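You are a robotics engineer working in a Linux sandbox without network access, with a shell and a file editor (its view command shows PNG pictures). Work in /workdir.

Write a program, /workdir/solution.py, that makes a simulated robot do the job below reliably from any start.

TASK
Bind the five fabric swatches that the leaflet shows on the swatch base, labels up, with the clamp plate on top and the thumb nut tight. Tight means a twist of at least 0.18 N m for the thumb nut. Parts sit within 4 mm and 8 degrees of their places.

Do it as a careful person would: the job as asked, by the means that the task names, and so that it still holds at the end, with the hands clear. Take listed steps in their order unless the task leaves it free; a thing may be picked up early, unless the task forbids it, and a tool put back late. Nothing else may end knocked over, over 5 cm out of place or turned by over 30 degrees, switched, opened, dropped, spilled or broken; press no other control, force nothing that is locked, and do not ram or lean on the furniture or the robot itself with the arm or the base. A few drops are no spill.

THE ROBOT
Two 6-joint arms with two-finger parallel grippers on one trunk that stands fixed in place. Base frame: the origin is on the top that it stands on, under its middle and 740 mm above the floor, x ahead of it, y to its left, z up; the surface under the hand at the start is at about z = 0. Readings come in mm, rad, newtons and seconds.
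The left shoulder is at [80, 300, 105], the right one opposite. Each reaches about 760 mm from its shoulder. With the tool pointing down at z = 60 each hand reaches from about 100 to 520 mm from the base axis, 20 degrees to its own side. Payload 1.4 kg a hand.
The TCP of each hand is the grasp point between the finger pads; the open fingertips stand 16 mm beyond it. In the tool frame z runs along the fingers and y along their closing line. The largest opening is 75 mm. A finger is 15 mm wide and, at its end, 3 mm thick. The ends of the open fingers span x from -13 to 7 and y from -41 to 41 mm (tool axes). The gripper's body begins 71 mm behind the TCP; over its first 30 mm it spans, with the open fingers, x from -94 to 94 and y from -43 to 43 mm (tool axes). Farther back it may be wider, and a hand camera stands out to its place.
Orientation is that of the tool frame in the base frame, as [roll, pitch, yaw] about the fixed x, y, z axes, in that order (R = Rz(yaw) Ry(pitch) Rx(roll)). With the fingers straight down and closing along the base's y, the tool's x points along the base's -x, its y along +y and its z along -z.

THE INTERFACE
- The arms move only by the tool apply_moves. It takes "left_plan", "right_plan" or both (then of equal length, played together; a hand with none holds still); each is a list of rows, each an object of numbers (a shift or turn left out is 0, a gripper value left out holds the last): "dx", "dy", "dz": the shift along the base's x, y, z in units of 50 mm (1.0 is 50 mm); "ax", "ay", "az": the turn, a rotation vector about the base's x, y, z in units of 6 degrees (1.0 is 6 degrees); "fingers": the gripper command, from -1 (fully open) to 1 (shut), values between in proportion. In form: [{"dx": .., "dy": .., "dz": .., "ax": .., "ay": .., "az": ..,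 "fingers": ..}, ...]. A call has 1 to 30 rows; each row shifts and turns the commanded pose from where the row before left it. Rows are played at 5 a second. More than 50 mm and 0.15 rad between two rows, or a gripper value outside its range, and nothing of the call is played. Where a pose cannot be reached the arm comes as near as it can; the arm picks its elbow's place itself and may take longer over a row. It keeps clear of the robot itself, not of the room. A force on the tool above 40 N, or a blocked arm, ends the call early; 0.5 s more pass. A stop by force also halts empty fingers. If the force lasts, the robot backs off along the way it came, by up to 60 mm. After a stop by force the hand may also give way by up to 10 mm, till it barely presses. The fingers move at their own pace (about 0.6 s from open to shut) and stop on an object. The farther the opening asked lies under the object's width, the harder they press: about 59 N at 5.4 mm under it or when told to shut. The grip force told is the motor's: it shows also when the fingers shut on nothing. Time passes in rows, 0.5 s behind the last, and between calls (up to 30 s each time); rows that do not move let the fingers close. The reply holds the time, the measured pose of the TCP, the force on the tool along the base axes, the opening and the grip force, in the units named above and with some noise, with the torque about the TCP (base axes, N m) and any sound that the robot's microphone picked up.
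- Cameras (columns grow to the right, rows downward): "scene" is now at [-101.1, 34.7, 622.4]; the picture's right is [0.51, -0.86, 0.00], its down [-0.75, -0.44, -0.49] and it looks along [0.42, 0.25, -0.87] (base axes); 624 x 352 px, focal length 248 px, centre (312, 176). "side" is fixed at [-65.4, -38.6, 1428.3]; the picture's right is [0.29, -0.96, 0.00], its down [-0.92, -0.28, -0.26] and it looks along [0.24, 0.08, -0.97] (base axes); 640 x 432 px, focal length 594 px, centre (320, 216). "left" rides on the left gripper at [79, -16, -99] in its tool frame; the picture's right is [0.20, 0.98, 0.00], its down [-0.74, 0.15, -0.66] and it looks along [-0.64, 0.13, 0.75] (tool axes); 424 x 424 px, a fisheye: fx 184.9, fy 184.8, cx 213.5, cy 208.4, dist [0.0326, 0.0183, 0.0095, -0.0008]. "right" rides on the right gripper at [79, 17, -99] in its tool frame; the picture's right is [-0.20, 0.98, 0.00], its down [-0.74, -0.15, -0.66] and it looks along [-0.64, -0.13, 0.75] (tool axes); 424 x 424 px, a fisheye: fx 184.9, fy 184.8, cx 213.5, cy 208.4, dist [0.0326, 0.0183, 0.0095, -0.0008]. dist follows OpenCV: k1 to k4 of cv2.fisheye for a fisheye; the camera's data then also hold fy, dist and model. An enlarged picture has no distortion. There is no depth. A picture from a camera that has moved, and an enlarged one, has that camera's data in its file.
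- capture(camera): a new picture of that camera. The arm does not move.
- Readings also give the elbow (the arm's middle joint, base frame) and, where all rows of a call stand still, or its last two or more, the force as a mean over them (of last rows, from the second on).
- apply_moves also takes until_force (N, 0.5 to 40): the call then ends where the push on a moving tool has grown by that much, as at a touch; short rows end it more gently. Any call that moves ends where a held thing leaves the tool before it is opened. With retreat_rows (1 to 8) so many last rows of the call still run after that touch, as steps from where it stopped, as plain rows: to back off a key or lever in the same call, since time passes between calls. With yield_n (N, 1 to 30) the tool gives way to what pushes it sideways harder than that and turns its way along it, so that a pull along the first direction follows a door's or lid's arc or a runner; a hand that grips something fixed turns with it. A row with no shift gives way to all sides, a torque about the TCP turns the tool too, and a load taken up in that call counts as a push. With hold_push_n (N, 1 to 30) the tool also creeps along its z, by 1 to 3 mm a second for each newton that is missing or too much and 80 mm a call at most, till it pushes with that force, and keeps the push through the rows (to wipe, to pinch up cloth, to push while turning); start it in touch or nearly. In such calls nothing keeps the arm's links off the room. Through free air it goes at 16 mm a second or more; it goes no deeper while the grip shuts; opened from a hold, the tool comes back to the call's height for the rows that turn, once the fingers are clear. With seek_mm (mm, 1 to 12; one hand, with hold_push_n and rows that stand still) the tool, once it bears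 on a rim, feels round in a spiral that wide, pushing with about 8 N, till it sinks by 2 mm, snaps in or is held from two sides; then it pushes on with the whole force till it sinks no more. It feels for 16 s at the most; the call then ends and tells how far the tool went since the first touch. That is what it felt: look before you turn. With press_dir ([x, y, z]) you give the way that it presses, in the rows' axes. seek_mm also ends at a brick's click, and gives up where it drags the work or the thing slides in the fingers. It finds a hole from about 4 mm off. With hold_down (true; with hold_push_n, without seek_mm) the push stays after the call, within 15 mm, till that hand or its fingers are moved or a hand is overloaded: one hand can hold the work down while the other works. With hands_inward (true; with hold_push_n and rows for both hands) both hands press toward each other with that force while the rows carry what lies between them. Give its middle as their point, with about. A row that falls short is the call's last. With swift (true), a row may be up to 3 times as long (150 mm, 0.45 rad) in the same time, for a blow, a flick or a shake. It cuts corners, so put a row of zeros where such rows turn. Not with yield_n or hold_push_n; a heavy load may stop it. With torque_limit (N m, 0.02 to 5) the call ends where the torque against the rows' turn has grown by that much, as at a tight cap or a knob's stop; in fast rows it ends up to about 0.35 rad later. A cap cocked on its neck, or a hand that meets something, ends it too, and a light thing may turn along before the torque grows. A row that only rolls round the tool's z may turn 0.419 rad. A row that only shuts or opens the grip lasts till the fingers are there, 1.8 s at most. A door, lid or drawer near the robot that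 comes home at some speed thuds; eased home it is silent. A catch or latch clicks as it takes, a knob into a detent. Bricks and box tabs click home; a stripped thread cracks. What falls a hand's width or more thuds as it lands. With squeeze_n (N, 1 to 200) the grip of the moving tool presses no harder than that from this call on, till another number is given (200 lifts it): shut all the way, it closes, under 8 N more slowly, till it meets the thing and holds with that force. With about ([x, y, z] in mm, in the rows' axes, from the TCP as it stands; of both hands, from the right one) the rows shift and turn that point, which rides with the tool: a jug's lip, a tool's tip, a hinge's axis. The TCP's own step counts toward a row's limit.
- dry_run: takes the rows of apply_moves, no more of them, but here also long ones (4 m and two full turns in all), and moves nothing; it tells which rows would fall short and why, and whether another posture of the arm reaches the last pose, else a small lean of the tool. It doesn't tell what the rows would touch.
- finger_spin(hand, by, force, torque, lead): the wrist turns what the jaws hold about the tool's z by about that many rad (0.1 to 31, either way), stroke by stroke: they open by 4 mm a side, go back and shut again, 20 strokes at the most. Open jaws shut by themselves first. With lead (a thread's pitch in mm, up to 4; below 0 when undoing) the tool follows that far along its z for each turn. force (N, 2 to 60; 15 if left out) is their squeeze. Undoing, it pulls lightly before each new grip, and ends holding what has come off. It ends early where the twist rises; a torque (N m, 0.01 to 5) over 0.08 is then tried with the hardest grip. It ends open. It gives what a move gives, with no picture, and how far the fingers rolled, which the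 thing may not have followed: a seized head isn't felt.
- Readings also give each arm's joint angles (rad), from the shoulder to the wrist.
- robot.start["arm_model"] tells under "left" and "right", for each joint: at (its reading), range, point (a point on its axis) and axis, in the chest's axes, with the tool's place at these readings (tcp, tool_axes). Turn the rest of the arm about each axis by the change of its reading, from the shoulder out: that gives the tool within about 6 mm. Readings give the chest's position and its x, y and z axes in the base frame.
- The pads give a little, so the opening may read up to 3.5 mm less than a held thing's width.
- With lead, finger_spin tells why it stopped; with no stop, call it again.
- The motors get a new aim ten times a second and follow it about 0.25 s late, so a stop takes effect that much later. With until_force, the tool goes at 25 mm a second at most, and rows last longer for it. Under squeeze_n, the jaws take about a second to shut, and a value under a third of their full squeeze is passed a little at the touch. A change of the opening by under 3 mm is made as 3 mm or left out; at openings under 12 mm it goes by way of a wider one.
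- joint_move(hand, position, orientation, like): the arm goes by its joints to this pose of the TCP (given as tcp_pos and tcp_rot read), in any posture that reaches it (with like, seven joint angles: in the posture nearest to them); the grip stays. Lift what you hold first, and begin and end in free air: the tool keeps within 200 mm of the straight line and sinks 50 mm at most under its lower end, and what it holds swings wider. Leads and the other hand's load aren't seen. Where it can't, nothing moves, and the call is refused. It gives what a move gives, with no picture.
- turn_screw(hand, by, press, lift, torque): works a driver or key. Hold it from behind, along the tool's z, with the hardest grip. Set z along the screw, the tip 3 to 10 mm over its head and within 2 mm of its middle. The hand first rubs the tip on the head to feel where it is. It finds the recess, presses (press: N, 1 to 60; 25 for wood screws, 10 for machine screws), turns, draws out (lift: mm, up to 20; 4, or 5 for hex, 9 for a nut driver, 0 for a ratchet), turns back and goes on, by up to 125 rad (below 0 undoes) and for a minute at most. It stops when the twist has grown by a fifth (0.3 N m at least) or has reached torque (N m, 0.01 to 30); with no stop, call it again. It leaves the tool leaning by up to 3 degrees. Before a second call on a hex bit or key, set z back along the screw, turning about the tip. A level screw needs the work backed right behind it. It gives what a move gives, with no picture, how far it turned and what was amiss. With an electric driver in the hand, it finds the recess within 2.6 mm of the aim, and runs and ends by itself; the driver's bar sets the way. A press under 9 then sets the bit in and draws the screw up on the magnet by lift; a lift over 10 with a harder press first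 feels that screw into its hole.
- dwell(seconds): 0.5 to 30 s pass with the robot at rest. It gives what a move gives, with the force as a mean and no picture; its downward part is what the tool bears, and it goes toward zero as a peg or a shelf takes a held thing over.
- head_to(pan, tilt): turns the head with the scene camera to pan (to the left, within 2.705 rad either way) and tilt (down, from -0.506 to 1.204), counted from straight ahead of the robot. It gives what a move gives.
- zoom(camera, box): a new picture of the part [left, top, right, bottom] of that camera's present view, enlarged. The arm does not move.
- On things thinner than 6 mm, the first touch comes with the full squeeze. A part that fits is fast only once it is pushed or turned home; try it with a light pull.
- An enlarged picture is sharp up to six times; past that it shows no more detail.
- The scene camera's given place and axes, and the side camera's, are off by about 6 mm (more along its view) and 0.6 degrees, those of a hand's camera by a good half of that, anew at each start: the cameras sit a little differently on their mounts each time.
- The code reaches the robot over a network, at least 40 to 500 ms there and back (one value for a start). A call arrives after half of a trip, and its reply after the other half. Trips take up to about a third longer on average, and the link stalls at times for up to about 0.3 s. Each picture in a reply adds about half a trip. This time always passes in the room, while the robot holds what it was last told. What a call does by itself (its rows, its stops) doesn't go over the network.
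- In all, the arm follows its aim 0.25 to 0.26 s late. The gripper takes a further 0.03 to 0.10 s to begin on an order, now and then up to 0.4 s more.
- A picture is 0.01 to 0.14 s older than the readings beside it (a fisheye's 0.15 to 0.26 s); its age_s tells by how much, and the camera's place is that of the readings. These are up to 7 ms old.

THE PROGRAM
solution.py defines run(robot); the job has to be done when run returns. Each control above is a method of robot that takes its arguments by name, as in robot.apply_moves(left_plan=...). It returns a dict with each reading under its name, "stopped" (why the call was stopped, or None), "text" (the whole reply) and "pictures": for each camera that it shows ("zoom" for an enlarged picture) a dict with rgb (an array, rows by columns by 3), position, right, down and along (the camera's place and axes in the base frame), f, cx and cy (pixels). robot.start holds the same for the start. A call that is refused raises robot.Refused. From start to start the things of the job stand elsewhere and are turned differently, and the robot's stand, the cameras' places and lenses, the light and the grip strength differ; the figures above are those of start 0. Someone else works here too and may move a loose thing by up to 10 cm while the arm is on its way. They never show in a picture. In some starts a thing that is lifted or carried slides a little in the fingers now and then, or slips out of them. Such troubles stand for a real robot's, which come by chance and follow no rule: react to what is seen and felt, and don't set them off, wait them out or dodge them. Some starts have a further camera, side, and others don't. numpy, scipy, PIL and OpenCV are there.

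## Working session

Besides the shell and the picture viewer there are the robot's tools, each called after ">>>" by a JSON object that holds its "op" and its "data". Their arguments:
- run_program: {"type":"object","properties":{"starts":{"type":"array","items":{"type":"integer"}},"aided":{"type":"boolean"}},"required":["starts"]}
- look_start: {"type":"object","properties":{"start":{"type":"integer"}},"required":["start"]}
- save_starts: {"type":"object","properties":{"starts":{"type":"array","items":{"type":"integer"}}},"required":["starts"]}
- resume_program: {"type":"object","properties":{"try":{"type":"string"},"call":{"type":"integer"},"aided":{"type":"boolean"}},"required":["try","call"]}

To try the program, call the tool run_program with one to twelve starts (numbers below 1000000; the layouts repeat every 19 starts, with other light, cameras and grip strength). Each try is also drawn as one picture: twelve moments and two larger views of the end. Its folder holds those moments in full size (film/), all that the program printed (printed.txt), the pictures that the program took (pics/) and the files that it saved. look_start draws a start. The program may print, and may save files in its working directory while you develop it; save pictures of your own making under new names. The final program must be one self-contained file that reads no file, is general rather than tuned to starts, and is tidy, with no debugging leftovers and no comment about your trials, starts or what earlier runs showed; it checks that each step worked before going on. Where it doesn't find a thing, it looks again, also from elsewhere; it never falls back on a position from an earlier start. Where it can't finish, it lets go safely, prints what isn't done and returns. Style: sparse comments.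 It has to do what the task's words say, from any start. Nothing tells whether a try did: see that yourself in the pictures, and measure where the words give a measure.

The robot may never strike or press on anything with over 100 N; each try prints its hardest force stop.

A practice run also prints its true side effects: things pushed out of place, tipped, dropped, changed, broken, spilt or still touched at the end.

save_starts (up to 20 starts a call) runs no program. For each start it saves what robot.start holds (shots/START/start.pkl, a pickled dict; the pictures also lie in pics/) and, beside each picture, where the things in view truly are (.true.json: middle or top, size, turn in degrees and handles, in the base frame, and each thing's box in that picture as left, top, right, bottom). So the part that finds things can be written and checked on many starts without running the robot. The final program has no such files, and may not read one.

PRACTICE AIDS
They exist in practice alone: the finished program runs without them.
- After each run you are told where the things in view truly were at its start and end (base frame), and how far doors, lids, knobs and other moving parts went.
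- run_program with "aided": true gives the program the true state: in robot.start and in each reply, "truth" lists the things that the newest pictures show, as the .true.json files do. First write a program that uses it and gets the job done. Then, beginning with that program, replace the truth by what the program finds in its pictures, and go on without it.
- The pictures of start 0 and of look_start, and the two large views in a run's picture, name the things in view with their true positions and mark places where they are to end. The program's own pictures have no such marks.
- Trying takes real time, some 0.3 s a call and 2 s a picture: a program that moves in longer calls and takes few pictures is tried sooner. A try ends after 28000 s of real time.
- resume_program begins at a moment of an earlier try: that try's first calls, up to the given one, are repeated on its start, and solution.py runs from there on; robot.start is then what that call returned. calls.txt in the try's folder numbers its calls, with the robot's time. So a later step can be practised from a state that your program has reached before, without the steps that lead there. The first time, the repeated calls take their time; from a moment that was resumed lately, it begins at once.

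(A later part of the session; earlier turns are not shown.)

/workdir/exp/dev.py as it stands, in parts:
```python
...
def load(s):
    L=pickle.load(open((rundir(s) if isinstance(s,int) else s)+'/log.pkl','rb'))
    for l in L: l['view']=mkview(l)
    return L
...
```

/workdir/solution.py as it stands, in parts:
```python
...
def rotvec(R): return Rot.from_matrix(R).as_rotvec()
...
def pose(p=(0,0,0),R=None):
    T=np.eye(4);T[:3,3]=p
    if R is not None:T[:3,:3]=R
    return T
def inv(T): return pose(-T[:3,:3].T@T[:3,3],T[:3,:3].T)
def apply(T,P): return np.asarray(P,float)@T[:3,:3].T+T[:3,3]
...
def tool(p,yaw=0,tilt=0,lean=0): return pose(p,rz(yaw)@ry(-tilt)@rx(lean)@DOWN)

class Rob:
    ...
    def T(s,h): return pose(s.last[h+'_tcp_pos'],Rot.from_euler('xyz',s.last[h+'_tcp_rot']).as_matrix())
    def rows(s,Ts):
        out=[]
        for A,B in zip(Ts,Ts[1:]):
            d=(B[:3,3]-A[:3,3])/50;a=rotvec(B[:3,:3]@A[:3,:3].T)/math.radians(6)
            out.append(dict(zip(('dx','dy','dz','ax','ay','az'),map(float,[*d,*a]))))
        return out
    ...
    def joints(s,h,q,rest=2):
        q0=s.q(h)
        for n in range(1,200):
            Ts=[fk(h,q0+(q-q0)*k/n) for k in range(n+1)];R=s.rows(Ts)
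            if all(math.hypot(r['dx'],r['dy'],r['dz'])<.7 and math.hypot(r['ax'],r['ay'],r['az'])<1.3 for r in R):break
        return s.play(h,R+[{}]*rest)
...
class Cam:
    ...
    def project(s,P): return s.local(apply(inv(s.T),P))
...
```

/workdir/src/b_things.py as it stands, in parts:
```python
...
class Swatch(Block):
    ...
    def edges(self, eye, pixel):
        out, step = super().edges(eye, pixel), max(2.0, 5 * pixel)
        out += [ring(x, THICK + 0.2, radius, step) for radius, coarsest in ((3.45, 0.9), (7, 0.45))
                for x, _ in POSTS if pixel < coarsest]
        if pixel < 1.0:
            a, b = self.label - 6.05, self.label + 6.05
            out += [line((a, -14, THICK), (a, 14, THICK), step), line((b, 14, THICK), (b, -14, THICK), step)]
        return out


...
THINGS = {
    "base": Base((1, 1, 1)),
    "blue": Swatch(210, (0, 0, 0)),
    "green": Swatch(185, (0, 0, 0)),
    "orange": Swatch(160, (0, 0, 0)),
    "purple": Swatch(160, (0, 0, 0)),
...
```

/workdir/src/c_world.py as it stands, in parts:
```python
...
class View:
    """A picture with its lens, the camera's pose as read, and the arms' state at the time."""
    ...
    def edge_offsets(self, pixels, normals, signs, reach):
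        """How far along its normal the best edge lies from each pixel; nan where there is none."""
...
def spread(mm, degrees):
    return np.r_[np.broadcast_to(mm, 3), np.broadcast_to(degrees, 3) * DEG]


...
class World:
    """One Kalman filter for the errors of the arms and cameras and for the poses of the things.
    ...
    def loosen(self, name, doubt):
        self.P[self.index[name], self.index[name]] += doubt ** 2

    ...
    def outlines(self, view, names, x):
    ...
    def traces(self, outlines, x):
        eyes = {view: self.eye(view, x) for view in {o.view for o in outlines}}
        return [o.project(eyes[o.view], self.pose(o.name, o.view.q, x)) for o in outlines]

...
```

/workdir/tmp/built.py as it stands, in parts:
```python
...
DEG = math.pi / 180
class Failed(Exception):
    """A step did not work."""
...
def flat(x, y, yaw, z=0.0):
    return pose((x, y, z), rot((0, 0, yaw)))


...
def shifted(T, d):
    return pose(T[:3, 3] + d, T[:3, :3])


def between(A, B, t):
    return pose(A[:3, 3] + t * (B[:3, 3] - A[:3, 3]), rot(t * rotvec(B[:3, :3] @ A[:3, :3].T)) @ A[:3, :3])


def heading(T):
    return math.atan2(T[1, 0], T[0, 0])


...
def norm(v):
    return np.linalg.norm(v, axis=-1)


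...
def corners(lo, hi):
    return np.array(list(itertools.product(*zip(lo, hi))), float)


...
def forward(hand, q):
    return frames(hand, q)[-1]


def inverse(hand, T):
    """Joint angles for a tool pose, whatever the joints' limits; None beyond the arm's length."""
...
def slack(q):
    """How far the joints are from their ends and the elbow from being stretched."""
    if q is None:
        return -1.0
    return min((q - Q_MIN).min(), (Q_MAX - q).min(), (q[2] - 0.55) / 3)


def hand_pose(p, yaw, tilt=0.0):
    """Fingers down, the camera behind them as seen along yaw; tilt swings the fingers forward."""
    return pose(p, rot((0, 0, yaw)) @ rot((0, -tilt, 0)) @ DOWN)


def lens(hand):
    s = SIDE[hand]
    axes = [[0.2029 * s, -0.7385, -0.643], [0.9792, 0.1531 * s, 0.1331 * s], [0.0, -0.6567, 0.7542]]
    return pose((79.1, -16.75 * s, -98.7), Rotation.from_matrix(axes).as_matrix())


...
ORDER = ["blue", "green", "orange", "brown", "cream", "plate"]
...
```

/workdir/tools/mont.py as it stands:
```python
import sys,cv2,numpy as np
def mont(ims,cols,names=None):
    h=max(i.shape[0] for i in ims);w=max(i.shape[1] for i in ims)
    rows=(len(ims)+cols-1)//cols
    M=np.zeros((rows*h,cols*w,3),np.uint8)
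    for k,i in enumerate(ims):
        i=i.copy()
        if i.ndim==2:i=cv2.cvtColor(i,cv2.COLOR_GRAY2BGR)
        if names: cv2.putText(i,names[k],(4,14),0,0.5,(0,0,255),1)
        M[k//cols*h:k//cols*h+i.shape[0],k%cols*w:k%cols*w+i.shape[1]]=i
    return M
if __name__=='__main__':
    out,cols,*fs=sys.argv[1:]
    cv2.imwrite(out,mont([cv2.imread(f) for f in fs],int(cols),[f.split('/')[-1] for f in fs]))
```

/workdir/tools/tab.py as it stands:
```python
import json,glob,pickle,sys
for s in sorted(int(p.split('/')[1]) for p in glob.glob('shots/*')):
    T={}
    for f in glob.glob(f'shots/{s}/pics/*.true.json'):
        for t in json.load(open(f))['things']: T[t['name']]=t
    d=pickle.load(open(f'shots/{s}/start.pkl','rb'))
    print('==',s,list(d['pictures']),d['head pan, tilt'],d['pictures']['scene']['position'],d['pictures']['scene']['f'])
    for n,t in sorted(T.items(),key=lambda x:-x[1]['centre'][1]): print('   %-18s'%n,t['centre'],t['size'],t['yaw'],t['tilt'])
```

View /workdir/tmp/a.png

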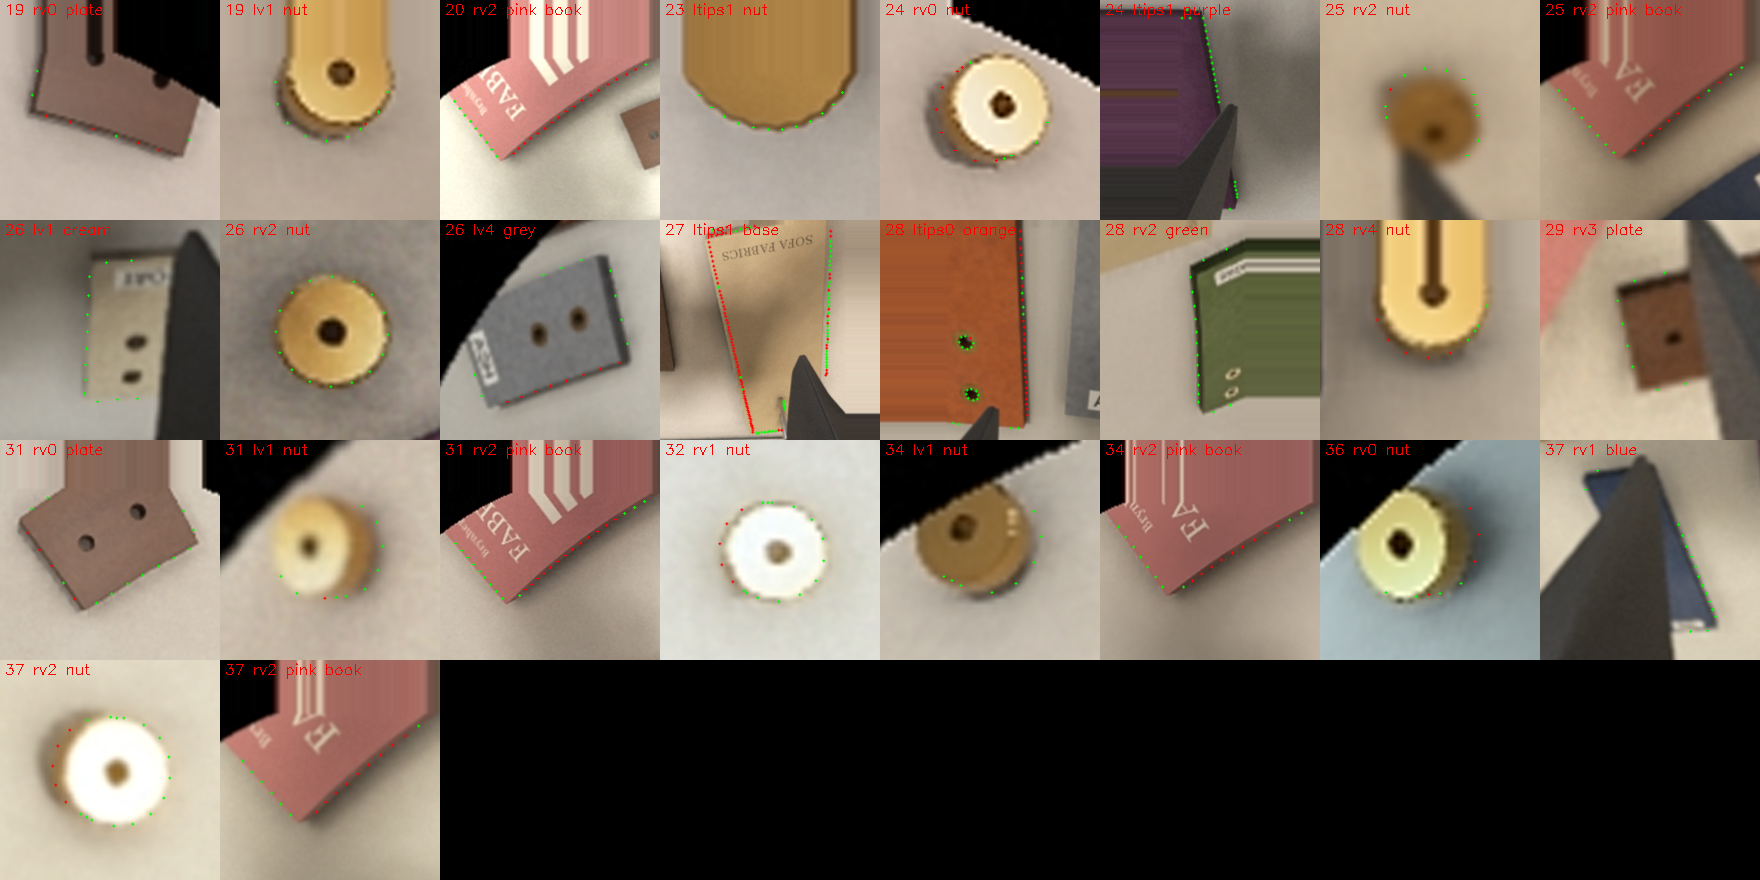

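```bash
cd /workdir
cat > src/e_body.py <<'E'


# ---------------------------------------------------------------- moving and looking

class Body:
    """Leads the arms and takes pictures. Goals are true poses; the world turns them into poses as read."""

    def __init__(self, robot, world):
        self.robot, self.world, self.read = robot, world, {}
        self.note(robot.start)
        self.aim = dict(self.read)

    def note(self, reply):
        self.reply = reply
        for hand in SIDE:
            turn = Rotation.from_euler("xyz", reply[hand + "_tcp_rot"]).as_matrix()
            self.read[hand] = pose(reply[hand + "_tcp_pos"], turn)
            q, exact = np.delete(reply[hand + "_joint angles"], 2), inverse(hand, self.read[hand])
            self.world.q[hand] = exact if exact is not None and abs(exact - q).max() < 0.01 else q
            self.world.width[hand] = reply[hand + "_width"]
        return reply

    def play(self, paths, rest=2, **options):
        """Leads each hand's aim through its list of poses as read. Returns why it was stopped, if it was."""
        length = max(map(len, paths.values())) + rest
        plans = {}
        for hand, path in paths.items():
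            path = [self.aim[hand]] + path
            path += path[-1:] * (length + 1 - len(path))
            steps = [np.r_[(B[:3, 3] - A[:3, 3]) / 50, rotvec(B @ inv(A)) / (6 * DEG)] for A, B in zip(path, path[1:])]
            plans[hand + "_plan"] = [dict(zip(("dx", "dy", "dz", "ax", "ay", "az"), step.round(5).tolist())) for step in steps]
            self.aim[hand] = path[-1]
        for k in range(0, length, 30):
            self.note(self.robot.apply_moves(**{key: rows[k:k + 30] for key, rows in plans.items()}, **options))
            if self.reply["stopped"]:
                self.aim.update({hand: self.read[hand] for hand in paths})
                return self.reply["stopped"]
        return None

    def as_read(self, hand, T):
        q = self.world.joints(hand, T)
        if q is None:
            raise Failed("a pose is out of reach")
        return forward(hand, q)

    def straight(self, hand, goal, step):
        start = self.aim[hand]
        n = math.ceil(max(norm(goal[:3, 3] - start[:3, 3]) / step, norm(rotvec(goal @ inv(start))) / min(0.12, 0.012 * step), 1))
        return [between(start, goal, (k + 1) / n) for k in range(n)]

    def line(self, hand, T, step=12, rest=2, **options):
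        return self.play({hand: self.straight(hand, self.as_read(hand, T), step)}, rest, **options)

    def swing(self, hand, route, step=30):
        """Poses as read along straight lines between the route's joint angles."""
        path = []
        for a, b in zip(route, route[1:]):
            fine = forward(hand, np.linspace(a, b, 41))
            shift = norm(np.diff(fine[:, :3, 3], axis=0)).max() * 40
            n = math.ceil(max(shift / step, norm(rotvec(fine[1] @ inv(fine[0]))) * 40 / (0.0038 * step), 1))
            path += list(forward(hand, np.linspace(a, b, n + 1)[1:]))
        return path

    def fingers(self, hand, width, **options):
        row = {"fingers": float(np.clip(1 - 2 * width / OPEN, -1, 1))}
        self.note(self.robot.apply_moves(**{hand + "_plan": [row, {}]}, **options))
        return self.world.width[hand]

    def wait(self, seconds):
        self.note(self.robot.dwell(seconds=seconds))

    def view(self, camera, window=None):
        if window is None:
            picture = self.robot.capture(camera=camera)["pictures"][camera]
        else:
            picture = self.robot.zoom(camera=camera, box=[int(v) for v in window])["pictures"]["zoom"]
        return View(camera, picture, self.world.q, self.world.width)
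E
cat > exp/x0.py <<'E'

# ---- experiment helpers
import pickle
np.set_printoptions(precision=2,suppress=True,linewidth=170)
NAMES={'swatch base':'base','clamp plate':'plate','thumb nut':'nut','pink catalogue':'pink book','brown catalogue':'brown book'}
def short(n): return NAMES.get(n,'far' if 'catalogue' in n else n.split()[0])
def truth_pose(t):
    th=THINGS[short(t['name'])];T=flat(t['centre'][0],t['centre'][1],math.radians(t['yaw']-90))
    return T@pose(-th.middle*(1,1,0))
class X:
    def __init__(s,robot,state=None):
        s.W=World() if state is None else pickle.load(open(state,'rb'));s.B=Body(robot,s.W);s.r=robot;s.log=[]
        if state is None:
            for t in robot.start['truth']:
                if short(t['name']) in THINGS: s.W.put(short(t['name']),truth_pose(t),None,spread((2,2,.02),(.02,.02,1)))
    def show(s,h,tag=''):
        r=s.B.reply;T=s.W.tool(h)
        print('%-10s t=%.1f'%(tag,r['time_s']),'true',T[:3,3],'lag',s.B.read[h][:3,3]-s.B.aim[h][:3,3],rotvec(s.B.read[h]@inv(s.B.aim[h]))/DEG,'F',r.get(h+'_mean force',r[h+'_contact_force']),'M',r[h+'_torque'],'w',r[h+'_width'],r[h+'_finger_force'],r['stopped'] or '')
    def go(s,h,T,rest=3):
        q=s.W.joints(h,T);assert slack(q)>0.02,('reach',T[:3,3],q)
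        s.B.play({h:s.B.swing(h,[s.W.q[h],q])},rest)
    def look(s,h,names,window=None,tag='',needed=()):
        v=s.B.view(h,window);r=s.W.fit([v],names,needed);v.tensor=None;s.log.append((tag,v.camera,v.rgb,draw(s.W,v,[n for n in names if n in s.W.holder or n in SIDE])));print('look',tag,r);return r
    def window(s,h,pts,least=70):
        f=s.r.start['pictures'].get(h) if s.r.start.get('pictures') else None
        if f is not None: s.lens=getattr(s,'lens',{});s.lens[h]=f
        v=View(h,s.lens[h],s.W.q,s.W.width);v.q=dict(s.W.q)
        px=v.project(apply(inv(s.W.eye(v)),pts));c=(px.max(0)+px.min(0))/2;r=max(least/2,(px.max(0)-px.min(0)).max()/2+8)
        return np.clip([c[0]-r,c[1]-r,c[0]+r,c[1]+r],0,423)
    def save(s):
        pickle.dump(s.log,open('log.pkl','wb'));pickle.dump(s.W.__dict__,open('world.pkl','wb'))
def draw(W,view,names,k=1):
    im=view.rgb[:,:,::-1].copy();os_=W.outlines(view,names,W.x)
    for o,(px,n) in zip(os_,W.traces(os_,W.x)):
        e=view.edge_offsets(px,n,o.signs,2.5)
        for p,ee in zip(px,e): cv2.circle(im,tuple(p.round().astype(int)),1,(0,255,0) if abs(ee)<1.6 else (0,0,255),-1)
    return im
E
cat > exp/x1.py <<'E'
def run(robot):
    s=X(robot);W,B=s.W,s.B
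    try: body(s,W,B)
    finally: s.save()
def body(s,W,B):
    h='left'
    s.look(h,[h],[135,150,295,220],'tips');s.look(h,THINGS,None,'v0')
    print('base',W.pose('base')[:3,3],heading(W.pose('base'))/DEG)
    for name,level in (('green',0),):
        P=W.pose(name);G=hand_pose((15,0,17.5),0)
        if slack(W.joints(h,P@G))<0.05: G=hand_pose((15,0,17.5),math.pi)
        s.go(h,shifted(P@G,(0,0,60)));s.look(h,THINGS,None,'hover')
        s.look(h,[name],s.window(h,apply(W.pose(name),corners((-20,-28,0),(60,28,10)))),'hoverzoom')
        P=W.pose(name)
        B.line(h,shifted(P@G,(0,0,16)));s.show(h,'low')
        for k in range(3): B.wait(.5);s.show(h,'wait')
        s.look(h,[name],s.window(h,apply(W.pose(name),corners((-20,-28,0),(60,28,10)))),'lowzoom');P=W.pose(name)
        B.line(h,shifted(P@G,(0,0,2)),step=5);s.show(h,'down')
        for dz in (0,-1.5,-3,-4.5): B.line(h,shifted(P@G,(0,0,dz)),step=2,rest=3);s.show(h,'dz%.1f'%dz)
        B.line(h,P@G,step=2,rest=4);s.show(h,'back')
        B.fingers(h,0);s.show(h,'grip')
        own=inv(W.tool(h))@W.pose(name);print('own before',own[:3,3]);own[1,3]=0
        W.put(name,own,h,spread((1.5,1,1.5),(2,2,2)))
        B.line(h,shifted(P@G,(0,0,40)));s.show(h,'lifted')
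        for k in range(2):
            s.look(h,[name],s.window(h,apply(W.pose(name),corners((-20,-28,0),(60,28,10)))),'held');print('own',W.own(name)[:3,3],rotvec(W.own(name)@inv(own))/DEG,np.sqrt(np.diag(W.P)[W.index[name]])/spread(1,1))
        s.look(h,THINGS,None,'heldall')
        B.line(h,shifted(P@G,(0,0,4)));s.show(h,'down')
        B.line(h,shifted(P@G,(0,0,-8)),step=1.5,until_force=5);s.show(h,'touch');print(B.reply['text'])
        B.wait(1);s.show(h,'wait')
        B.fingers(h,75);s.show(h,'open');W.put(name,W.pose(name)@pose((0,0,-W.pose(name)[2,3])),None)
        B.line(h,shifted(P@G,(0,0,60)));s.show(h,'up');s.look(h,THINGS,None,'end')
E
cat > tools/bx.sh <<'E'
#!/bin/sh
cd /workdir; cat src/[a-y]_*.py exp/x0.py exp/$1.py > solution.py; python3 -m py_compile solution.py
E
chmod +x tools/bx.sh; tools/bx.sh x1; python3 tools/tab.py | grep -E "==|base|green" | paste - - - | awk '{$3="";$4="";$5="";$6="";print}' | sed 's/\[56.0, 185.0, 10.0\]//; s/\[94.0, 255.0, 87.0\]//; s/\.0//g' | cut -c1-190
```

```text
== 0     [0.534, 163] [-101.1 34.7 622.4] 248.1 green swatch [366, 333, 5]  92 0 swatch base [400, 224, 44]  -89 0
== 1     [084, 0.935] [-83.2 6.5 631.7] 259.3 green swatch [345, 281, 5]  85 0 swatch base [392, 166, 44]  -98 0
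== 2     [-0.133, 1.117] [-96. -8.6 618.9] 261 green swatch [275, 149, 5]  -91 0 swatch base [360, 34, 44]  -93 0
== 3     [049, 0.988] [-86.5 3.6 627.7] 280.5 green swatch [239, 209, 5]  -74 0 swatch base [399, 81, 44]  -84 0
== 4     [0.22, 0.991] [-88.4 16. 627.4] 292.8 green swatch [469, 316, 5]  -170 0 swatch base [265, 152, 44]  -94 0
== 5     [0.223, 0.958] [-86.3 16.7 629.9] 272.6 green swatch [364, 339, 5]  84 0 swatch base [301, 189, 44]  -89 0
== 6     [0.288, 0.953] [-87.2 21.5 630.2] 265.4 green swatch [385, 286, 5]  -98 0 swatch base [319, 173, 44]  -87 0
== 7     [-0.195, 0.935] [-84.4 -15. 631.7] 221.8 green swatch [174, 176, 5]  -158 0 swatch base [368, 3, 44]  -91 0
== 8     [0.168, 125] [-89.9 11.9 625. ] 218.1 green swatch [292, 272, 5]  94 0 swatch base [359, 145, 44]  -80 0
== 9     [-024, 17] [-92.1 -1.6 621.9] 276.4 green swatch [178, 39, 5]  9 0 swatch base [343, -131, 44]  -90 0
== 10     [-056, 0.869] [-79.2 -4.6 636.9] 239.9 green swatch [354, 230, 5]  90 0 swatch base [344, 130, 44]  -87 0
== 11     [0.185, 0.977] [-87. 13.7 628.4] 255 green swatch [270, 222, 5]  -82 0 swatch base [370, 115, 44]  -91 0
== 12     [0.291, 131] [-92.4 20.3 624.5] 235.1 green swatch [299, 273, 5]  94 0 swatch base [348, 150, 44]  -95 0
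== 13     [042, 0.965] [-84.9 3. 629.4] 223 green swatch [284, 248, 5]  90 0 swatch base [364, 106, 44]  -74 0
== 14     [-0.108, 144] [-90.7 -7.5 623.7] 221.8 green swatch [242, 232, 5]  -82 0 swatch base [353, 94, 44]  -88 0
== 15     [0.541, 1.159] [-107.5 31.6 616.2] 222.8 green swatch [334, 326, 5]  -82 0 swatch base [353, 191, 44]  -81 0
== 16     [-0.593, 0.995] [-99.3 -40.9 627.1] 236.7 green swatch [365, 24, 5]  97 0 swatch base [389, -130, 44]  -106 0
== 17     [026, 0.939] [-83.2 2. 631.5] 255.7 green swatch [140, 60, 5]  171 0 swatch base [401, -23, 44]  97 0
== 18     [0.457, 1.15] [-104.3 27.3 616.7] 214.1 green swatch [279, 294, 5]  91 0 swatch base [282, 145, 44]  -82 0
```

>>> {"op": "run_program", "data": {"starts": [1], "aided": true}}

```text
start 1: the program ran to its end; ended at 38 s after 27 calls; force stops 0; side effects: none; picture: runs/009_start1/film.png
truly, at the start (base frame, mm): swatch base middle [392.0, 166.0, 44.0], turned -98.0 degrees; blue swatch middle [330.0, -156.0, 5.0], turned -91.0 degrees; green swatch middle [345.0, 281.0, 5.0], turned 85.0 degrees; orange swatch middle [322.0, 467.0, 5.0], turned -84.0 degrees; brown swatch middle [311.0, 39.0, 5.0], turned 75.0 degrees; cream swatch middle [334.0, 368.0, 5.0], turned -94.0 degrees; clamp plate middle [363.0, -270.0, 5.0], turned 83.0 degrees; thumb nut middle [217.0, -285.0, 7.0], turned -3.0 degrees; pink catalogue middle [404.0, -405.0, 9.0], turned -93.0 degrees; purple swatch middle [354.0, -70.0, 5.0], turned 90.0 degrees; grey swatch middle [354.0, 550.0, 5.0], turned 90.0 degrees; leaflet middle [665.0, 166.0, 133.0], turned -91.0 degrees; brown catalogue middle [414.0, 705.0, 9.0], turned -86.0 degrees
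truly, at the end (base frame, mm): swatch base middle [392.0, 166.0, 44.0], turned -98.0 degrees; blue swatch middle [330.0, -156.0, 5.0], turned -91.0 degrees; green swatch middle [347.0, 280.0, 5.0], turned 85.0 degrees; orange swatch middle [322.0, 467.0, 5.0], turned -84.0 degrees; brown swatch middle [311.0, 39.0, 5.0], turned 75.0 degrees; cream swatch middle [334.0, 368.0, 5.0], turned -94.0 degrees; clamp plate middle [363.0, -270.0, 5.0], turned 83.0 degrees; thumb nut middle [217.0, -285.0, 7.0], turned -3.0 degrees; pink catalogue middle [404.0, -405.0, 9.0], turned -93.0 degrees; purple swatch middle [354.0, -70.0, 5.0], turned 90.0 degrees; grey swatch middle [354.0, 550.0, 5.0], turned 90.0 degrees; leaflet middle [665.0, 166.0, 133.0], turned -91.0 degrees; brown catalogue middle [414.0, 705.0, 9.0], turned -86.0 degrees
0.68, 0.35] M [0.01, -0.03, 0.02] w 54.9 56.7 
own before [14.38  0.27 16.7 ]
lifted     t=25.8 true [287.92 286.16  56.6 ] lag [0. 0. 0.] [0. 0. 0.] F [0.26, -0.22, -2.44] M [-0.06, -0.04, 0.03] w 0.0 43.6 stopped in row 6 (left hand): the held thing left the tool; the commanded pose is now the measured one
look held {'green': False}
own [14.38  0.   16.7 ] [0. 0. 0.] [1.5 1.  1.5 2.  2.  2. ]
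look held {'green': False}
own [14.38  0.   16.7 ] [0. 0. 0.] [1.5 1.  1.5 2.  2.  2. ]
look heldall {'base': True, 'green': False, 'orange': True, 'purple': True, 'brown': True, 'cream': True, 'grey': True}
down       t=29.7 true [281.36 286.89  25.87] lag [-6.38  0.4   4.2 ] [-0.09  1.11  0.15] F [2.28, -0.07, 11.83] M [-0.04, 0.11, 0.01] w 0.0 43.6 
touch      t=31.2 true [281.47 287.08  26.49] lag [0. 0. 0.] [0. 0. 0.] F [2.4, 0.2, 2.8] M [0.06, 0.01, 0.01] w 0.0 43.8 stopped in row 3 (left hand): the force on the tool changed by as much as was asked; the commanded pose now lies on the row's line, as far along as the tool got
time_s: 31.2
left_tcp_pos: [281.7, 285.4, 25.5]
left_tcp_rot: [3.141, 0.017, 3.032]
left_contact_force: [2.4, 0.2, 2.8]
left_torque: [0.06, 0.01, 0.01]
left_width: 0.0
left_finger_force: 43.8
left_joint angles: [0.072, 0.042, 0.0, 2.185, 0.895, 1.569, -0.037]
left_elbow: [91.1, 298.0, 369.1]
right_tcp_pos: [399.7, -297.2, 130.8]
right_tcp_rot: [3.135, 0.007, 3.133]
right_contact_force: [0.0, 0.2, -0.2]
right_torque: [0.0, -0.01, -0.01]
right_width: 74.9
right_finger_force: 0.0
right_joint angles: [0.003, 0.435, 0.0, 1.271, 1.429, 1.564, 0.012]
right_elbow: [191.1, -300.0, 345.0]
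left joints allow a turn about the tool's z of: [2.094, -2.269]
chest position: [0.0, -0.0, 105.0]
chest axes: [[1.0, 0.0, 0.0], [0.0, 1.0, 0.0], [0.0, 0.0, 1.0]]
head pan, tilt: [0.084, 0.935]
stopped in row 3 (left hand): the force on the tool changed by as much as was asked; the commanded pose now lies on the row's line, as far along as the tool got
wait       t=33.0 true [281.47 287.08  26.49] lag [0. 0. 0.] [0. 0. 0.] F [2.59, -0.55, 4.01] M [-0.01, 0.05, 0.02] w 0.0 43.5 
open       t=35.5 true [281.37 286.99  26.99] lag [-0.1 -0.1  0.5] [0. 0. 0.] F [0.7, -0.02, 0.53] M [0.04, -0.01, 0.03] w 74.9 0.0 
up         t=37.7 true [287.49 285.97  76.62] lag [-0.2  -0.53 -0.89] [-0.14  0.02  0.04] F [0.68, 0.7, -2.54] M [-0.01, -0.04, -0.03] w 74.9 0.0 
look end {'base': True, 'green': True, 'orange': True, 'purple': True, 'brown': True, 'cream': True, 'grey': True}
```

```bash
cd /workdir; head -22 runs/009_start1/printed.txt; cat > tools/ml.py <<'E'
import sys,pickle,cv2,glob
sys.path.insert(0,'/workdir/tools')
from mont import mont
d=sorted(glob.glob('/workdir/runs/*'+sys.argv[1]+'*'))[-1];L=pickle.load(open(d+'/log.pkl','rb'))
idx=list(range(len(L)))
if len(sys.argv)>2: idx=eval(sys.argv[2],{'I':idx,'T':lambda *t:[i for i in idx if any(x in L[i][0] for x in t)]})
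print(d,len(L))
cv2.imwrite('/workdir/tmp/a.png',mont([L[i][3] for i in idx],min(4,len(idx)),['%d %s'%(i,L[i][0]) for i in idx]))
E
python3 tools/ml.py 009_ 'I[2:]'
```

```text
look tips {'left': True}
look v0 {'base': True, 'green': True, 'orange': True, 'brown': True, 'cream': True, 'grey': True}
base [483.26 152.52   0.  ] 172.26086273274672
look hover {'base': True, 'green': True, 'orange': True, 'purple': True, 'brown': True, 'cream': True, 'grey': True}
look hoverzoom {'green': True}
low        t=6.6 true [286.91 285.3   34.53] lag [-0.8  -1.17  0.99] [-0.31  0.19  0.22] F [-1.26, 0.83, 1.96] M [-0.04, 0.06, 0.02] w 74.9 0.0 
wait       t=7.9 true [286.91 285.3   34.53] lag [-0.8  -1.17  0.99] [-0.31  0.19  0.22] F [-2.78, 1.12, 0.66] M [-0.01, 0.05, 0.01] w 74.9 0.0 
wait       t=9.2 true [286.91 285.3   34.53] lag [-0.8  -1.17  0.99] [-0.31  0.19  0.22] F [-2.35, 1.19, 0.71] M [-0.04, 0.04, -0.01] w 74.9 0.1 
wait       t=10.6 true [287.01 285.31  34.53] lag [-0.7  -1.17  0.99] [-0.24  0.19  0.23] F [-2.43, 1.21, 0.61] M [0.03, 0.02, -0.03] w 74.9 0.0 
look lowzoom {'green': True}
down       t=13.0 true [287.98 285.69  21.89] lag [ 0.28 -0.79  2.38] [-0.23  0.03  0.16] F [-0.25, 0.37, 2.85] M [-0.05, 0.07, 0.01] w 74.9 0.0 
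dz0.0      t=14.8 true [287.67 285.52  19.19] lag [-0.03 -0.98  1.69] [-0.23  0.03  0.04] F [-0.45, 0.21, 2.61] M [-0.03, 0.08, 0.04] w 74.9 0.0 
dz-1.5     t=16.4 true [287.37 286.01  17.6 ] lag [-0.34 -0.47  1.59] [-0.18  0.03  0.28] F [-0.45, 0.21, 2.56] M [0.01, 0.06, 0.04] w 74.9 0.0 
dz-3.0     t=18.1 true [287.17 286.21  16.3 ] lag [-0.54 -0.26  1.8 ] [-0.18  0.02  0.28] F [3.62, -1.06, 7.24] M [0.27, 0.1, 0.0] w 74.9 0.0 
dz-4.5     t=19.7 true [287.07 286.41  15.82] lag [-0.65 -0.05  2.8 ] [-0.16  0.14  0.28] F [1.38, -1.32, 12.9] M [0.24, 0.16, 0.0] w 74.9 0.0 
back       t=21.9 true [287.17 286.3   16.6 ] lag [-0.53 -0.18 -0.91] [-0.18  0.03  0.28] F [3.88, -1.34, 2.74] M [0.13, 0.04, 0.01] w 74.9 0.1 
grip       t=23.9 true [287.07 286.4   16.7 ] lag [-0.63 -0.08 -0.81] [-0.18  0.03  0.28] F [0.64, -0.68, 0.35] M [0.01, -0.03, 0.02] w 54.9 56.7 
own before [14.38  0.27 16.7 ]
lifted     t=25.8 true [287.92 286.16  56.6 ] lag [0. 0. 0.] [0. 0. 0.] F [0.26, -0.22, -2.44] M [-0.06, -0.04, 0.03] w 0.0 43.6 stopped in row 6 (left hand): the held thing left the tool; the commanded pose is now the measured one
look held {'green': False}
own [14.38  0.   16.7 ] [0. 0. 0.] [1.5 1.  1.5 2.  2.  2. ]
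look held {'green': False}
/workdir/runs/009_start1 9
```

View /workdir/tmp/a.png

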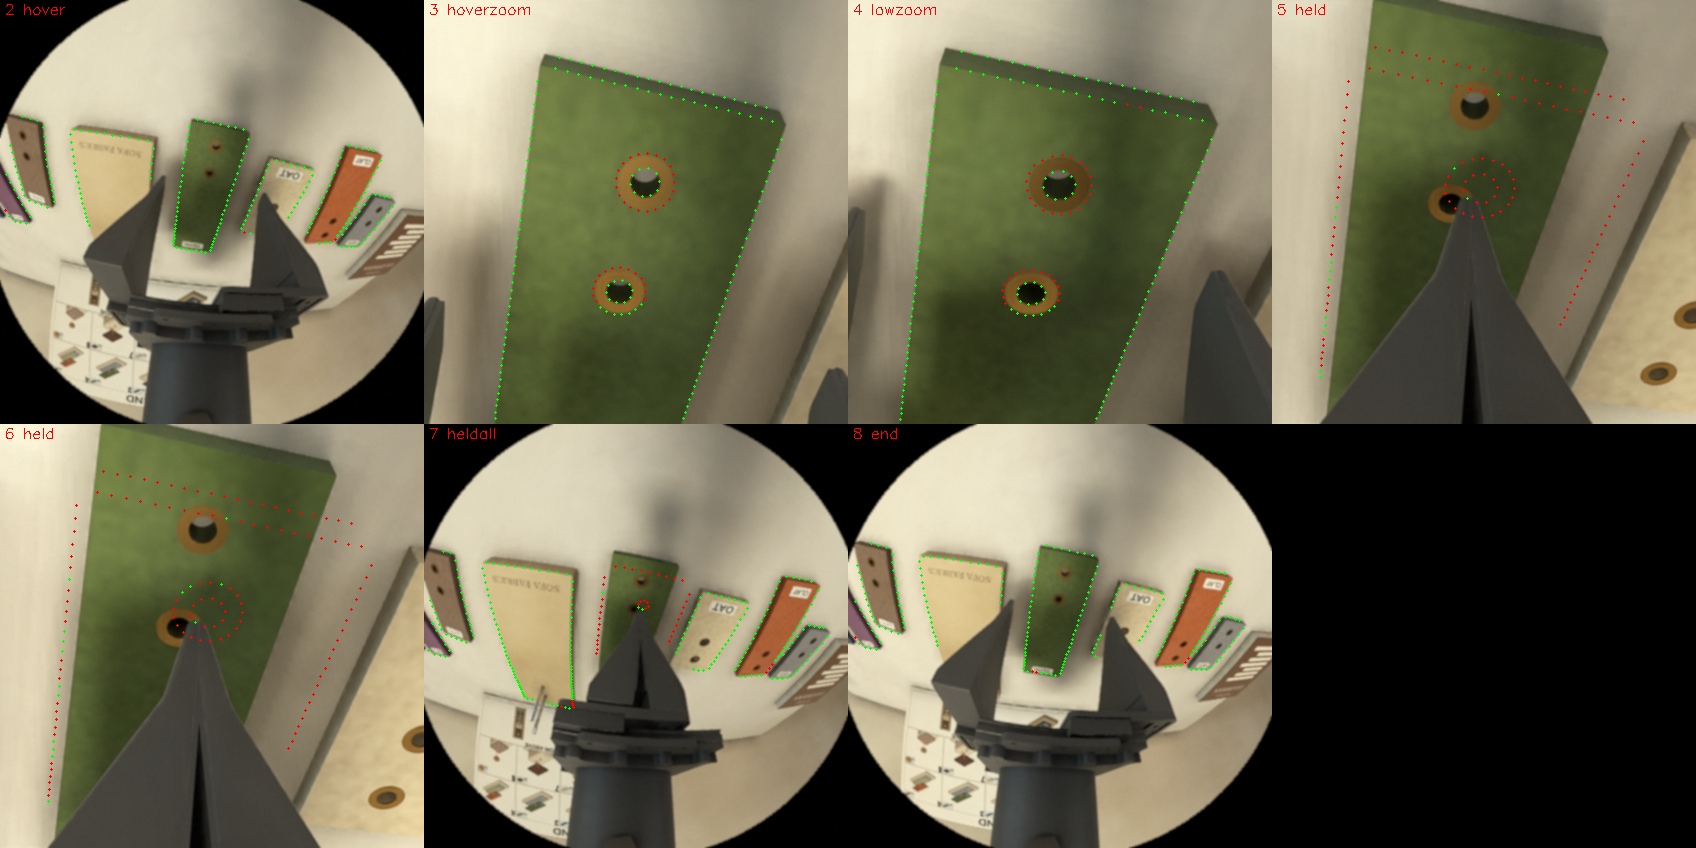

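```bash
cd /workdir; sed -i 's/((3.45, 0.9), (7, 0.45))/((3.45, 0.9), (6.6, 0.45))/' src/b_things.py; cat > exp/x2.py <<'E'
def run(robot):
    s=X(robot);W,B=s.W,s.B
    try: body(s,W,B)
    finally: s.save()
def body(s,W,B):
    for h,name in (('left','green'),('right','blue')):
      s.look(h,[h],[135,150,295,220],'tips');s.look(h,THINGS,None,'v0')
      mid=THINGS[name].middle[0]
      for gx in (mid,mid-25,mid-45,15):
        P=W.pose(name);G=hand_pose((gx,0,17),0)
        if slack(W.joints(h,P@G))<0.05: G=hand_pose((gx,0,17),math.pi)
        print('---',name,gx)
        s.go(h,shifted(P@G,(0,0,40)));s.look(h,THINGS,None,'hover');P=W.pose(name)
        B.line(h,shifted(P@G,(0,0,6)));B.line(h,shifted(P@G,(0,0,-1)),step=2,rest=3);s.show(h,'down')
        B.fingers(h,0);s.show(h,'grip')
        own=inv(W.tool(h))@W.pose(name);own[1,3]=0
        W.put(name,own,h,spread((1.5,1,1.5),(2,4,2)))
        for up in (8,35):
            B.line(h,shifted(P@G,(0,0,up)),step=5);s.show(h,'lifted')
            if W.width[h]<40: break
            W.loosen(name,spread(.5,(.5,3,.5)))
            s.look(h,[name],s.window(h,apply(W.pose(name),corners((-20,-28,0),(gx+50,28,10)))),'held');print('own',W.own(name)[:3,3],rotvec(W.own(name)@inv(own))/DEG,np.sqrt(np.diag(W.P)[W.index[name]])/spread(1,1))
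        if W.width[h]>40:
            B.line(h,shifted(P@G,(0,0,-1)),step=5);s.show(h,'down')
        B.fingers(h,75);W.put(name,P,None)
        B.line(h,shifted(P@G,(0,0,40)))
        s.look(h,THINGS,None,'after')
E
tools/bx.sh x2
```

```text
(no output)
```

>>> {"op": "run_program", "data": {"starts": [20], "aided": true}}

```text
start 20: the program ran to its end; ended at 135 s after 108 calls; force stops 0; side effects: none; picture: runs/010_start20/film.png
truly, at the start (base frame, mm): swatch base middle [392.0, 166.0, 44.0], turned -98.0 degrees; blue swatch middle [330.0, -156.0, 5.0], turned -91.0 degrees; green swatch middle [345.0, 281.0, 5.0], turned 85.0 degrees; orange swatch middle [322.0, 467.0, 5.0], turned -84.0 degrees; brown swatch middle [311.0, 39.0, 5.0], turned 75.0 degrees; cream swatch middle [334.0, 368.0, 5.0], turned -94.0 degrees; clamp plate middle [363.0, -270.0, 5.0], turned 83.0 degrees; thumb nut middle [217.0, -285.0, 7.0], turned -3.0 degrees; pink catalogue middle [404.0, -405.0, 9.0], turned -93.0 degrees; purple swatch middle [354.0, -70.0, 5.0], turned 90.0 degrees; grey swatch middle [354.0, 550.0, 5.0], turned 90.0 degrees; leaflet middle [665.0, 166.0, 133.0], turned -91.0 degrees; brown catalogue middle [414.0, 705.0, 9.0], turned -86.0 degrees
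truly, at the end (base frame, mm): swatch base middle [392.0, 166.0, 44.0], turned -98.0 degrees; blue swatch middle [331.0, -159.0, 5.0], turned -91.0 degrees; green swatch middle [347.0, 279.0, 5.0], turned 85.0 degrees; orange swatch middle [322.0, 467.0, 5.0], turned -84.0 degrees; brown swatch middle [311.0, 39.0, 5.0], turned 75.0 degrees; cream swatch middle [334.0, 368.0, 5.0], turned -94.0 degrees; clamp plate middle [363.0, -270.0, 5.0], turned 83.0 degrees; thumb nut middle [217.0, -285.0, 7.0], turned -3.0 degrees; purple swatch middle [354.0, -70.0, 5.0], turned 90.0 degrees; pink catalogue middle [404.0, -405.0, 9.0], turned -93.0 degrees; grey swatch middle [354.0, 550.0, 5.0], turned 90.0 degrees; leaflet middle [665.0, 166.0, 133.0], turned -91.0 degrees; brown catalogue middle [414.0, 705.0, 9.0], turned -86.0 degrees
 0.02, -0.08] w 55.1 56.9 
look after {'base': True, 'blue': True, 'purple': True, 'brown': True, 'plate': True, 'pink book': True}
--- blue 40.0
look hover {'base': True, 'blue': True, 'purple': True, 'brown': True, 'plate': True, 'pink book': True}
down       t=106.8 true [ 374.07 -161.14   17.71] lag [-0.49 -0.75  1.73] [-0.08 -0.23 -0.09] F [-0.69, -0.11, 2.36] M [-0.09, 0.02, -0.03] w 75.1 0.1 
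grip       t=108.5 true [ 374.56 -161.72   16.62] lag [ 0.01 -1.35  0.63] [-0.07 -0.12 -0.21] F [3.11, 1.27, 3.33] M [-0.23, 0.08, 0.0] w 55.1 57.4 
lifted     t=109.8 true [ 374.36 -160.58   22.62] lag [-0.22 -0.22 -2.36] [-0.08 -0.23  0.02] F [0.68, 0.12, -3.64] M [-0.03, -0.05, 0.0] w 55.1 56.8 
look held {'blue': True}
own [-42.26   0.01  17.04] [-0.37  0.25  0.63] [0.25 0.26 0.35 0.48 0.31 0.24]
lifted     t=112.2 true [ 374.81 -160.56   48.91] lag [ 0.24 -0.21 -3.1 ] [-0.21 -0.06 -0.17] F [0.95, 0.35, -3.69] M [-0.04, -0.07, -0.02] w 55.1 56.8 
look held {'blue': True}
own [-42.33  -0.02  17.12] [-0.31  0.28  0.63] [0.23 0.26 0.34 0.41 0.31 0.25]
down       t=115.0 true [ 374.31 -161.22   16.94] lag [-0.25 -0.84  0.95] [-0.09 -0.12 -0.18] F [-0.62, -0.55, 2.18] M [-0.08, -0.01, -0.01] w 55.1 57.1 
look after {'base': True, 'blue': True, 'purple': True, 'brown': True, 'plate': True, 'pink book': True}
--- blue 15
look hover {'base': True, 'blue': True, 'purple': True, 'brown': True, 'plate': True, 'pink book': True}
down       t=123.3 true [ 397.7  -162.     17.51] lag [-1.58  0.31  1.54] [-0.12 -0.23 -0.45] F [-0.39, 0.71, 2.37] M [-0.05, 0.01, -0.08] w 75.1 0.1 
grip       t=125.0 true [ 397.51 -161.5    17.31] lag [-1.78  0.81  1.34] [-0.12 -0.23 -0.33] F [-4.03, -0.89, 2.69] M [-0.08, -0.12, -0.04] w 55.1 57.2 
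lifted     t=126.3 true [ 399.47 -160.62   23.4 ] lag [ 0.18  1.64 -1.55] [-0.02 -0.47 -0.27] F [-0.75, -0.13, -2.0] M [0.04, -0.05, -0.07] w 55.1 57.3 
look held {'blue': True}
own [-18.91   0.46  17.97] [-0.22  0.23 -0.18] [0.2  0.33 0.42 0.44 0.3  0.24]
lifted     t=128.7 true [ 398.09 -161.31   49.25] lag [-1.22  0.96 -2.75] [-0.23 -0.13 -0.24] F [1.27, 0.48, -3.54] M [0.03, -0.05, -0.04] w 55.1 57.0 
look held {'blue': True}
own [-18.93   0.44  18.03] [-0.16  0.25 -0.17] [0.19 0.33 0.41 0.38 0.3  0.24]
down       t=131.5 true [ 398.31 -161.15   17.51] lag [-0.97  1.15  1.53] [-0.12 -0.25 -0.24] F [-0.4, -0.05, 2.5] M [-0.05, 0.15, -0.05] w 55.1 57.6 
look after {'blue': True, 'purple': True, 'brown': True, 'plate': True, 'pink book': True}
```

```bash
cd /workdir; grep -E "^---|^own|lifted|held" runs/010_start20/printed.txt | cut -c1-150 | grep -v "look held.*True" | awk '/lifted/{print "   w",$(NF-1),$NF;next}{print}' | paste -sd' ' | sed 's/--- /\n/g' | cut -c1-330
```

```text
green 72.5    w 55.1 56.5 own [72.37 -0.1  16.37] [ 0.17  0.08 -0.12] [0.13 0.13 0.29 0.85 0.36 0.27]    w 55.1 57.3 own [72.35 -0.12 16.38] [ 0.37  0.1  -0.16] [0.13 0.13 0.28 0.72 0.37 0.27] 
green 47.5    w 55.1 56.5 own [46.87 -0.4  16.42] [ 0.28  0.06 -0.06] [0.12 0.09 0.36 0.61 0.38 0.26]    w 55.1 57.5 own [46.87 -0.4  16.43] [ 0.27  0.16 -0.09] [0.12 0.09 0.34 0.52 0.37 0.26] 
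green 27.5    w 55.1 56.9 own [25.36 -0.37 16.3 ] [ 0.13  0.16 -0.08] [0.14 0.15 0.37 0.43 0.36 0.25]    w 55.1 56.9 own [25.33 -0.36 16.34] [ 0.06  0.2  -0.09] [0.13 0.15 0.37 0.39 0.36 0.25] 
green 15    w 55.1 57.6 own [12.75 -0.31 16.34] [-0.03  0.14 -0.17] [0.15 0.19 0.4  0.37 0.35 0.25]    w 55.1 57.1 own [12.75 -0.3  16.35] [-0.03  0.2  -0.16] [0.14 0.19 0.4  0.34 0.35 0.25] 
blue 85.0    w 55.1 56.7 own [-86.34  -0.2   18.25] [-0.17  0.36  0.07] [0.41 0.09 0.29 0.55 0.32 0.26]    w 55.1 57.3 own [-86.51  -0.24  18.39] [-0.14  0.39  0.08] [0.35 0.09 0.27 0.46 0.32 0.26] 
blue 60.0    w 55.1 57.2 own [-63.62   0.78  18.03] [-0.37  0.37  0.08] [0.33 0.18 0.31 0.51 0.31 0.25]    w 55.1 56.8 own [-63.74   0.71  18.14] [-0.27  0.4   0.1 ] [0.29 0.18 0.29 0.44 0.31 0.25] 
blue 40.0    w 55.1 56.8 own [-42.26   0.01  17.04] [-0.37  0.25  0.63] [0.25 0.26 0.35 0.48 0.31 0.24]    w 55.1 56. own [-42.33  -0.02  17.12] [-0.31  0.28  0.63] [0.23 0.26 0.34 0.41 0.31 0.25] 
blue 15    w 55.1 57. own [-18.91   0.46  17.97] [-0.22  0.23 -0.18] [0.2  0.33 0.42 0.44 0.3  0.24]    w 55.1 57.0 own [-18.93   0.44  18.03] [-0.16  0.25 -0.17] [0.19 0.33 0.41 0.38 0.3  0.24]
```

```bash
cd /workdir; python3 - <<'E'
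import sys;sys.path.insert(0,'exp')
from dev import *
for s in range(19,38):
    L=load(s);T={t['name']:t for l in L[::-1] for t in l['truth']};T.update({t['name']:t for t in L[0]['start']['truth']})
    o=[]
    for n in ['base']+ORDER+['nut','purple']:
        t=[t for k,t in T.items() if short(k)==n]
        if not t: o.append(n+' ?');continue
        P=truth_pose(t[0]);o.append('%s %d,%d,%d'%(n[:3],P[0,3],P[1,3],heading(P)/DEG))
    print(s-19,' '.join(o))
    pickle.dump(T,open('tmp/layout%d.pkl'%(s-19),'wb'))
E
```

```text
0 bas 492,225,-179 blu 484,-123,175 gre 293,330,2 ora 407,512,-179 bro 261,114,-25 cre 337,438,-4 pla 203,-173,-103 nut 90,135,-16 pur 294,-20,0
1 bas 483,153,171 blu 414,-157,179 gre 272,287,-5 ora 381,473,-174 bro 265,51,-14 cre 368,365,176 pla 348,-268,-7 nut 217,-285,-93 pur 294,-70,0
2 bas 452,29,177 blu 473,-303,177 gre 347,147,179 ora 464,351,175 bro 410,-68,-173 cre 313,255,-176 pla 95,-128,54 nut 166,-332,91 pur 294,-170,0
3 bas 490,90,-174 blu 427,-195,179 gre 308,228,-164 ora 446,421,178 bro 505,190,169 cre 419,329,-174 pla 221,-328,-160 nut 494,-174,-130 pur 294,-120,0
4 bas 357,145,176 blu 158,-58,-76 gre 481,244,100 ora 431,519,-170 bro 451,79,78 cre 336,375,149 pla 491,-84,-105 nut 218,53,79 pur 294,-20,0
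5 bas 393,190,-179 blu 503,-122,-168 gre 291,346,-6 ora 451,515,-170 bro 95,12,81 cre 389,420,-180 pla 234,-278,64 nut 198,-178,-176 pur 294,-20,0
6 bas 411,177,-177 blu 565,-253,178 gre 456,275,171 ora 304,471,179 bro 207,10,5 cre 459,391,173 pla 459,-34,-144 nut 420,-125,-81 pur 244,-70,0
7 bas 460,1,179 blu 479,-262,89 gre 201,108,112 ora 413,319,179 bro 350,-127,171 cre 459,179,-177 pla 512,-374,-33 nut 361,-282,171 pur 294,-220,0
8 bas 450,161,-170 blu 416,-171,176 gre 219,266,4 ora 314,354,179 bro 362,5,179 cre 378,374,-6 pla 267,-276,48 nut 108,-155,-148 pur 244,-70,0
9 bas 435,-131,-180 blu 434,-418,179 gre 166,110,-81 ora 402,220,-177 bro 468,-240,-180 cre 383,103,-105 pla 600,-394,-40 nut 121,-372,117 pur 294,-320,0
10 bas 436,134,-177 blu 444,-191,-179 gre 281,230,0 ora 263,318,162 bro 455,-26,-176 cre 407,343,-20 pla 357,-320,126 nut 566,-271,36 pur 294,-120,0
11 bas 462,113,179 blu 585,-215,-153 gre 341,232,-172 ora 412,419,-178 bro 402,-27,171 cre 445,331,-180 pla 341,-295,-121 nut 232,-228,-127 pur 294,-120,0
12 bas 440,141,175 blu 354,-162,2 gre 226,267,4 ora 393,459,179 bro 334,28,-166 cre 357,370,-9 pla 205,-208,-65 nut 146,-101,-157 pur 294,-70,0
13 bas 452,131,-164 blu 450,-204,176 gre 211,248,0 ora 424,407,-179 bro 300,-43,8 cre 518,282,-159 pla 326,-303,31 nut 188,-45,133 pur 294,-120,0
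14 bas 445,97,-178 blu 591,-162,-105 gre 313,242,-172 ora 337,322,158 bro 455,-18,-177 cre 475,359,-154 pla 329,-259,93 nut 254,-359,-119 pur 294,-120,0
15 bas 444,205,-171 blu 474,-175,-176 gre 405,336,-172 ora 444,486,-3 bro 256,12,156 cre 228,463,170 pla 540,-188,12 nut 93,-21,85 pur 244,-70,0
16 bas 477,-155,164 blu 204,-614,128 gre 293,15,7 ora 496,218,-171 bro 153,-168,-65 cre 309,127,171 pla 577,-382,-19 nut 331,-477,108 pur 294,-320,0
17 bas 309,-34,7 blu 224,-300,2 gre 128,-11,81 ora 327,296,-170 bro 497,-293,100 cre 333,154,-1 pla 445,-413,33 nut 181,-438,132 pur 294,-220,0
18 bas 373,157,-172 blu 381,-200,3 gre 206,292,1 ora 368,460,-1 bro 392,13,171 cre 309,407,-179 pla 44,-107,-116 nut 310,-243,-8 pur 244,-70,0
```

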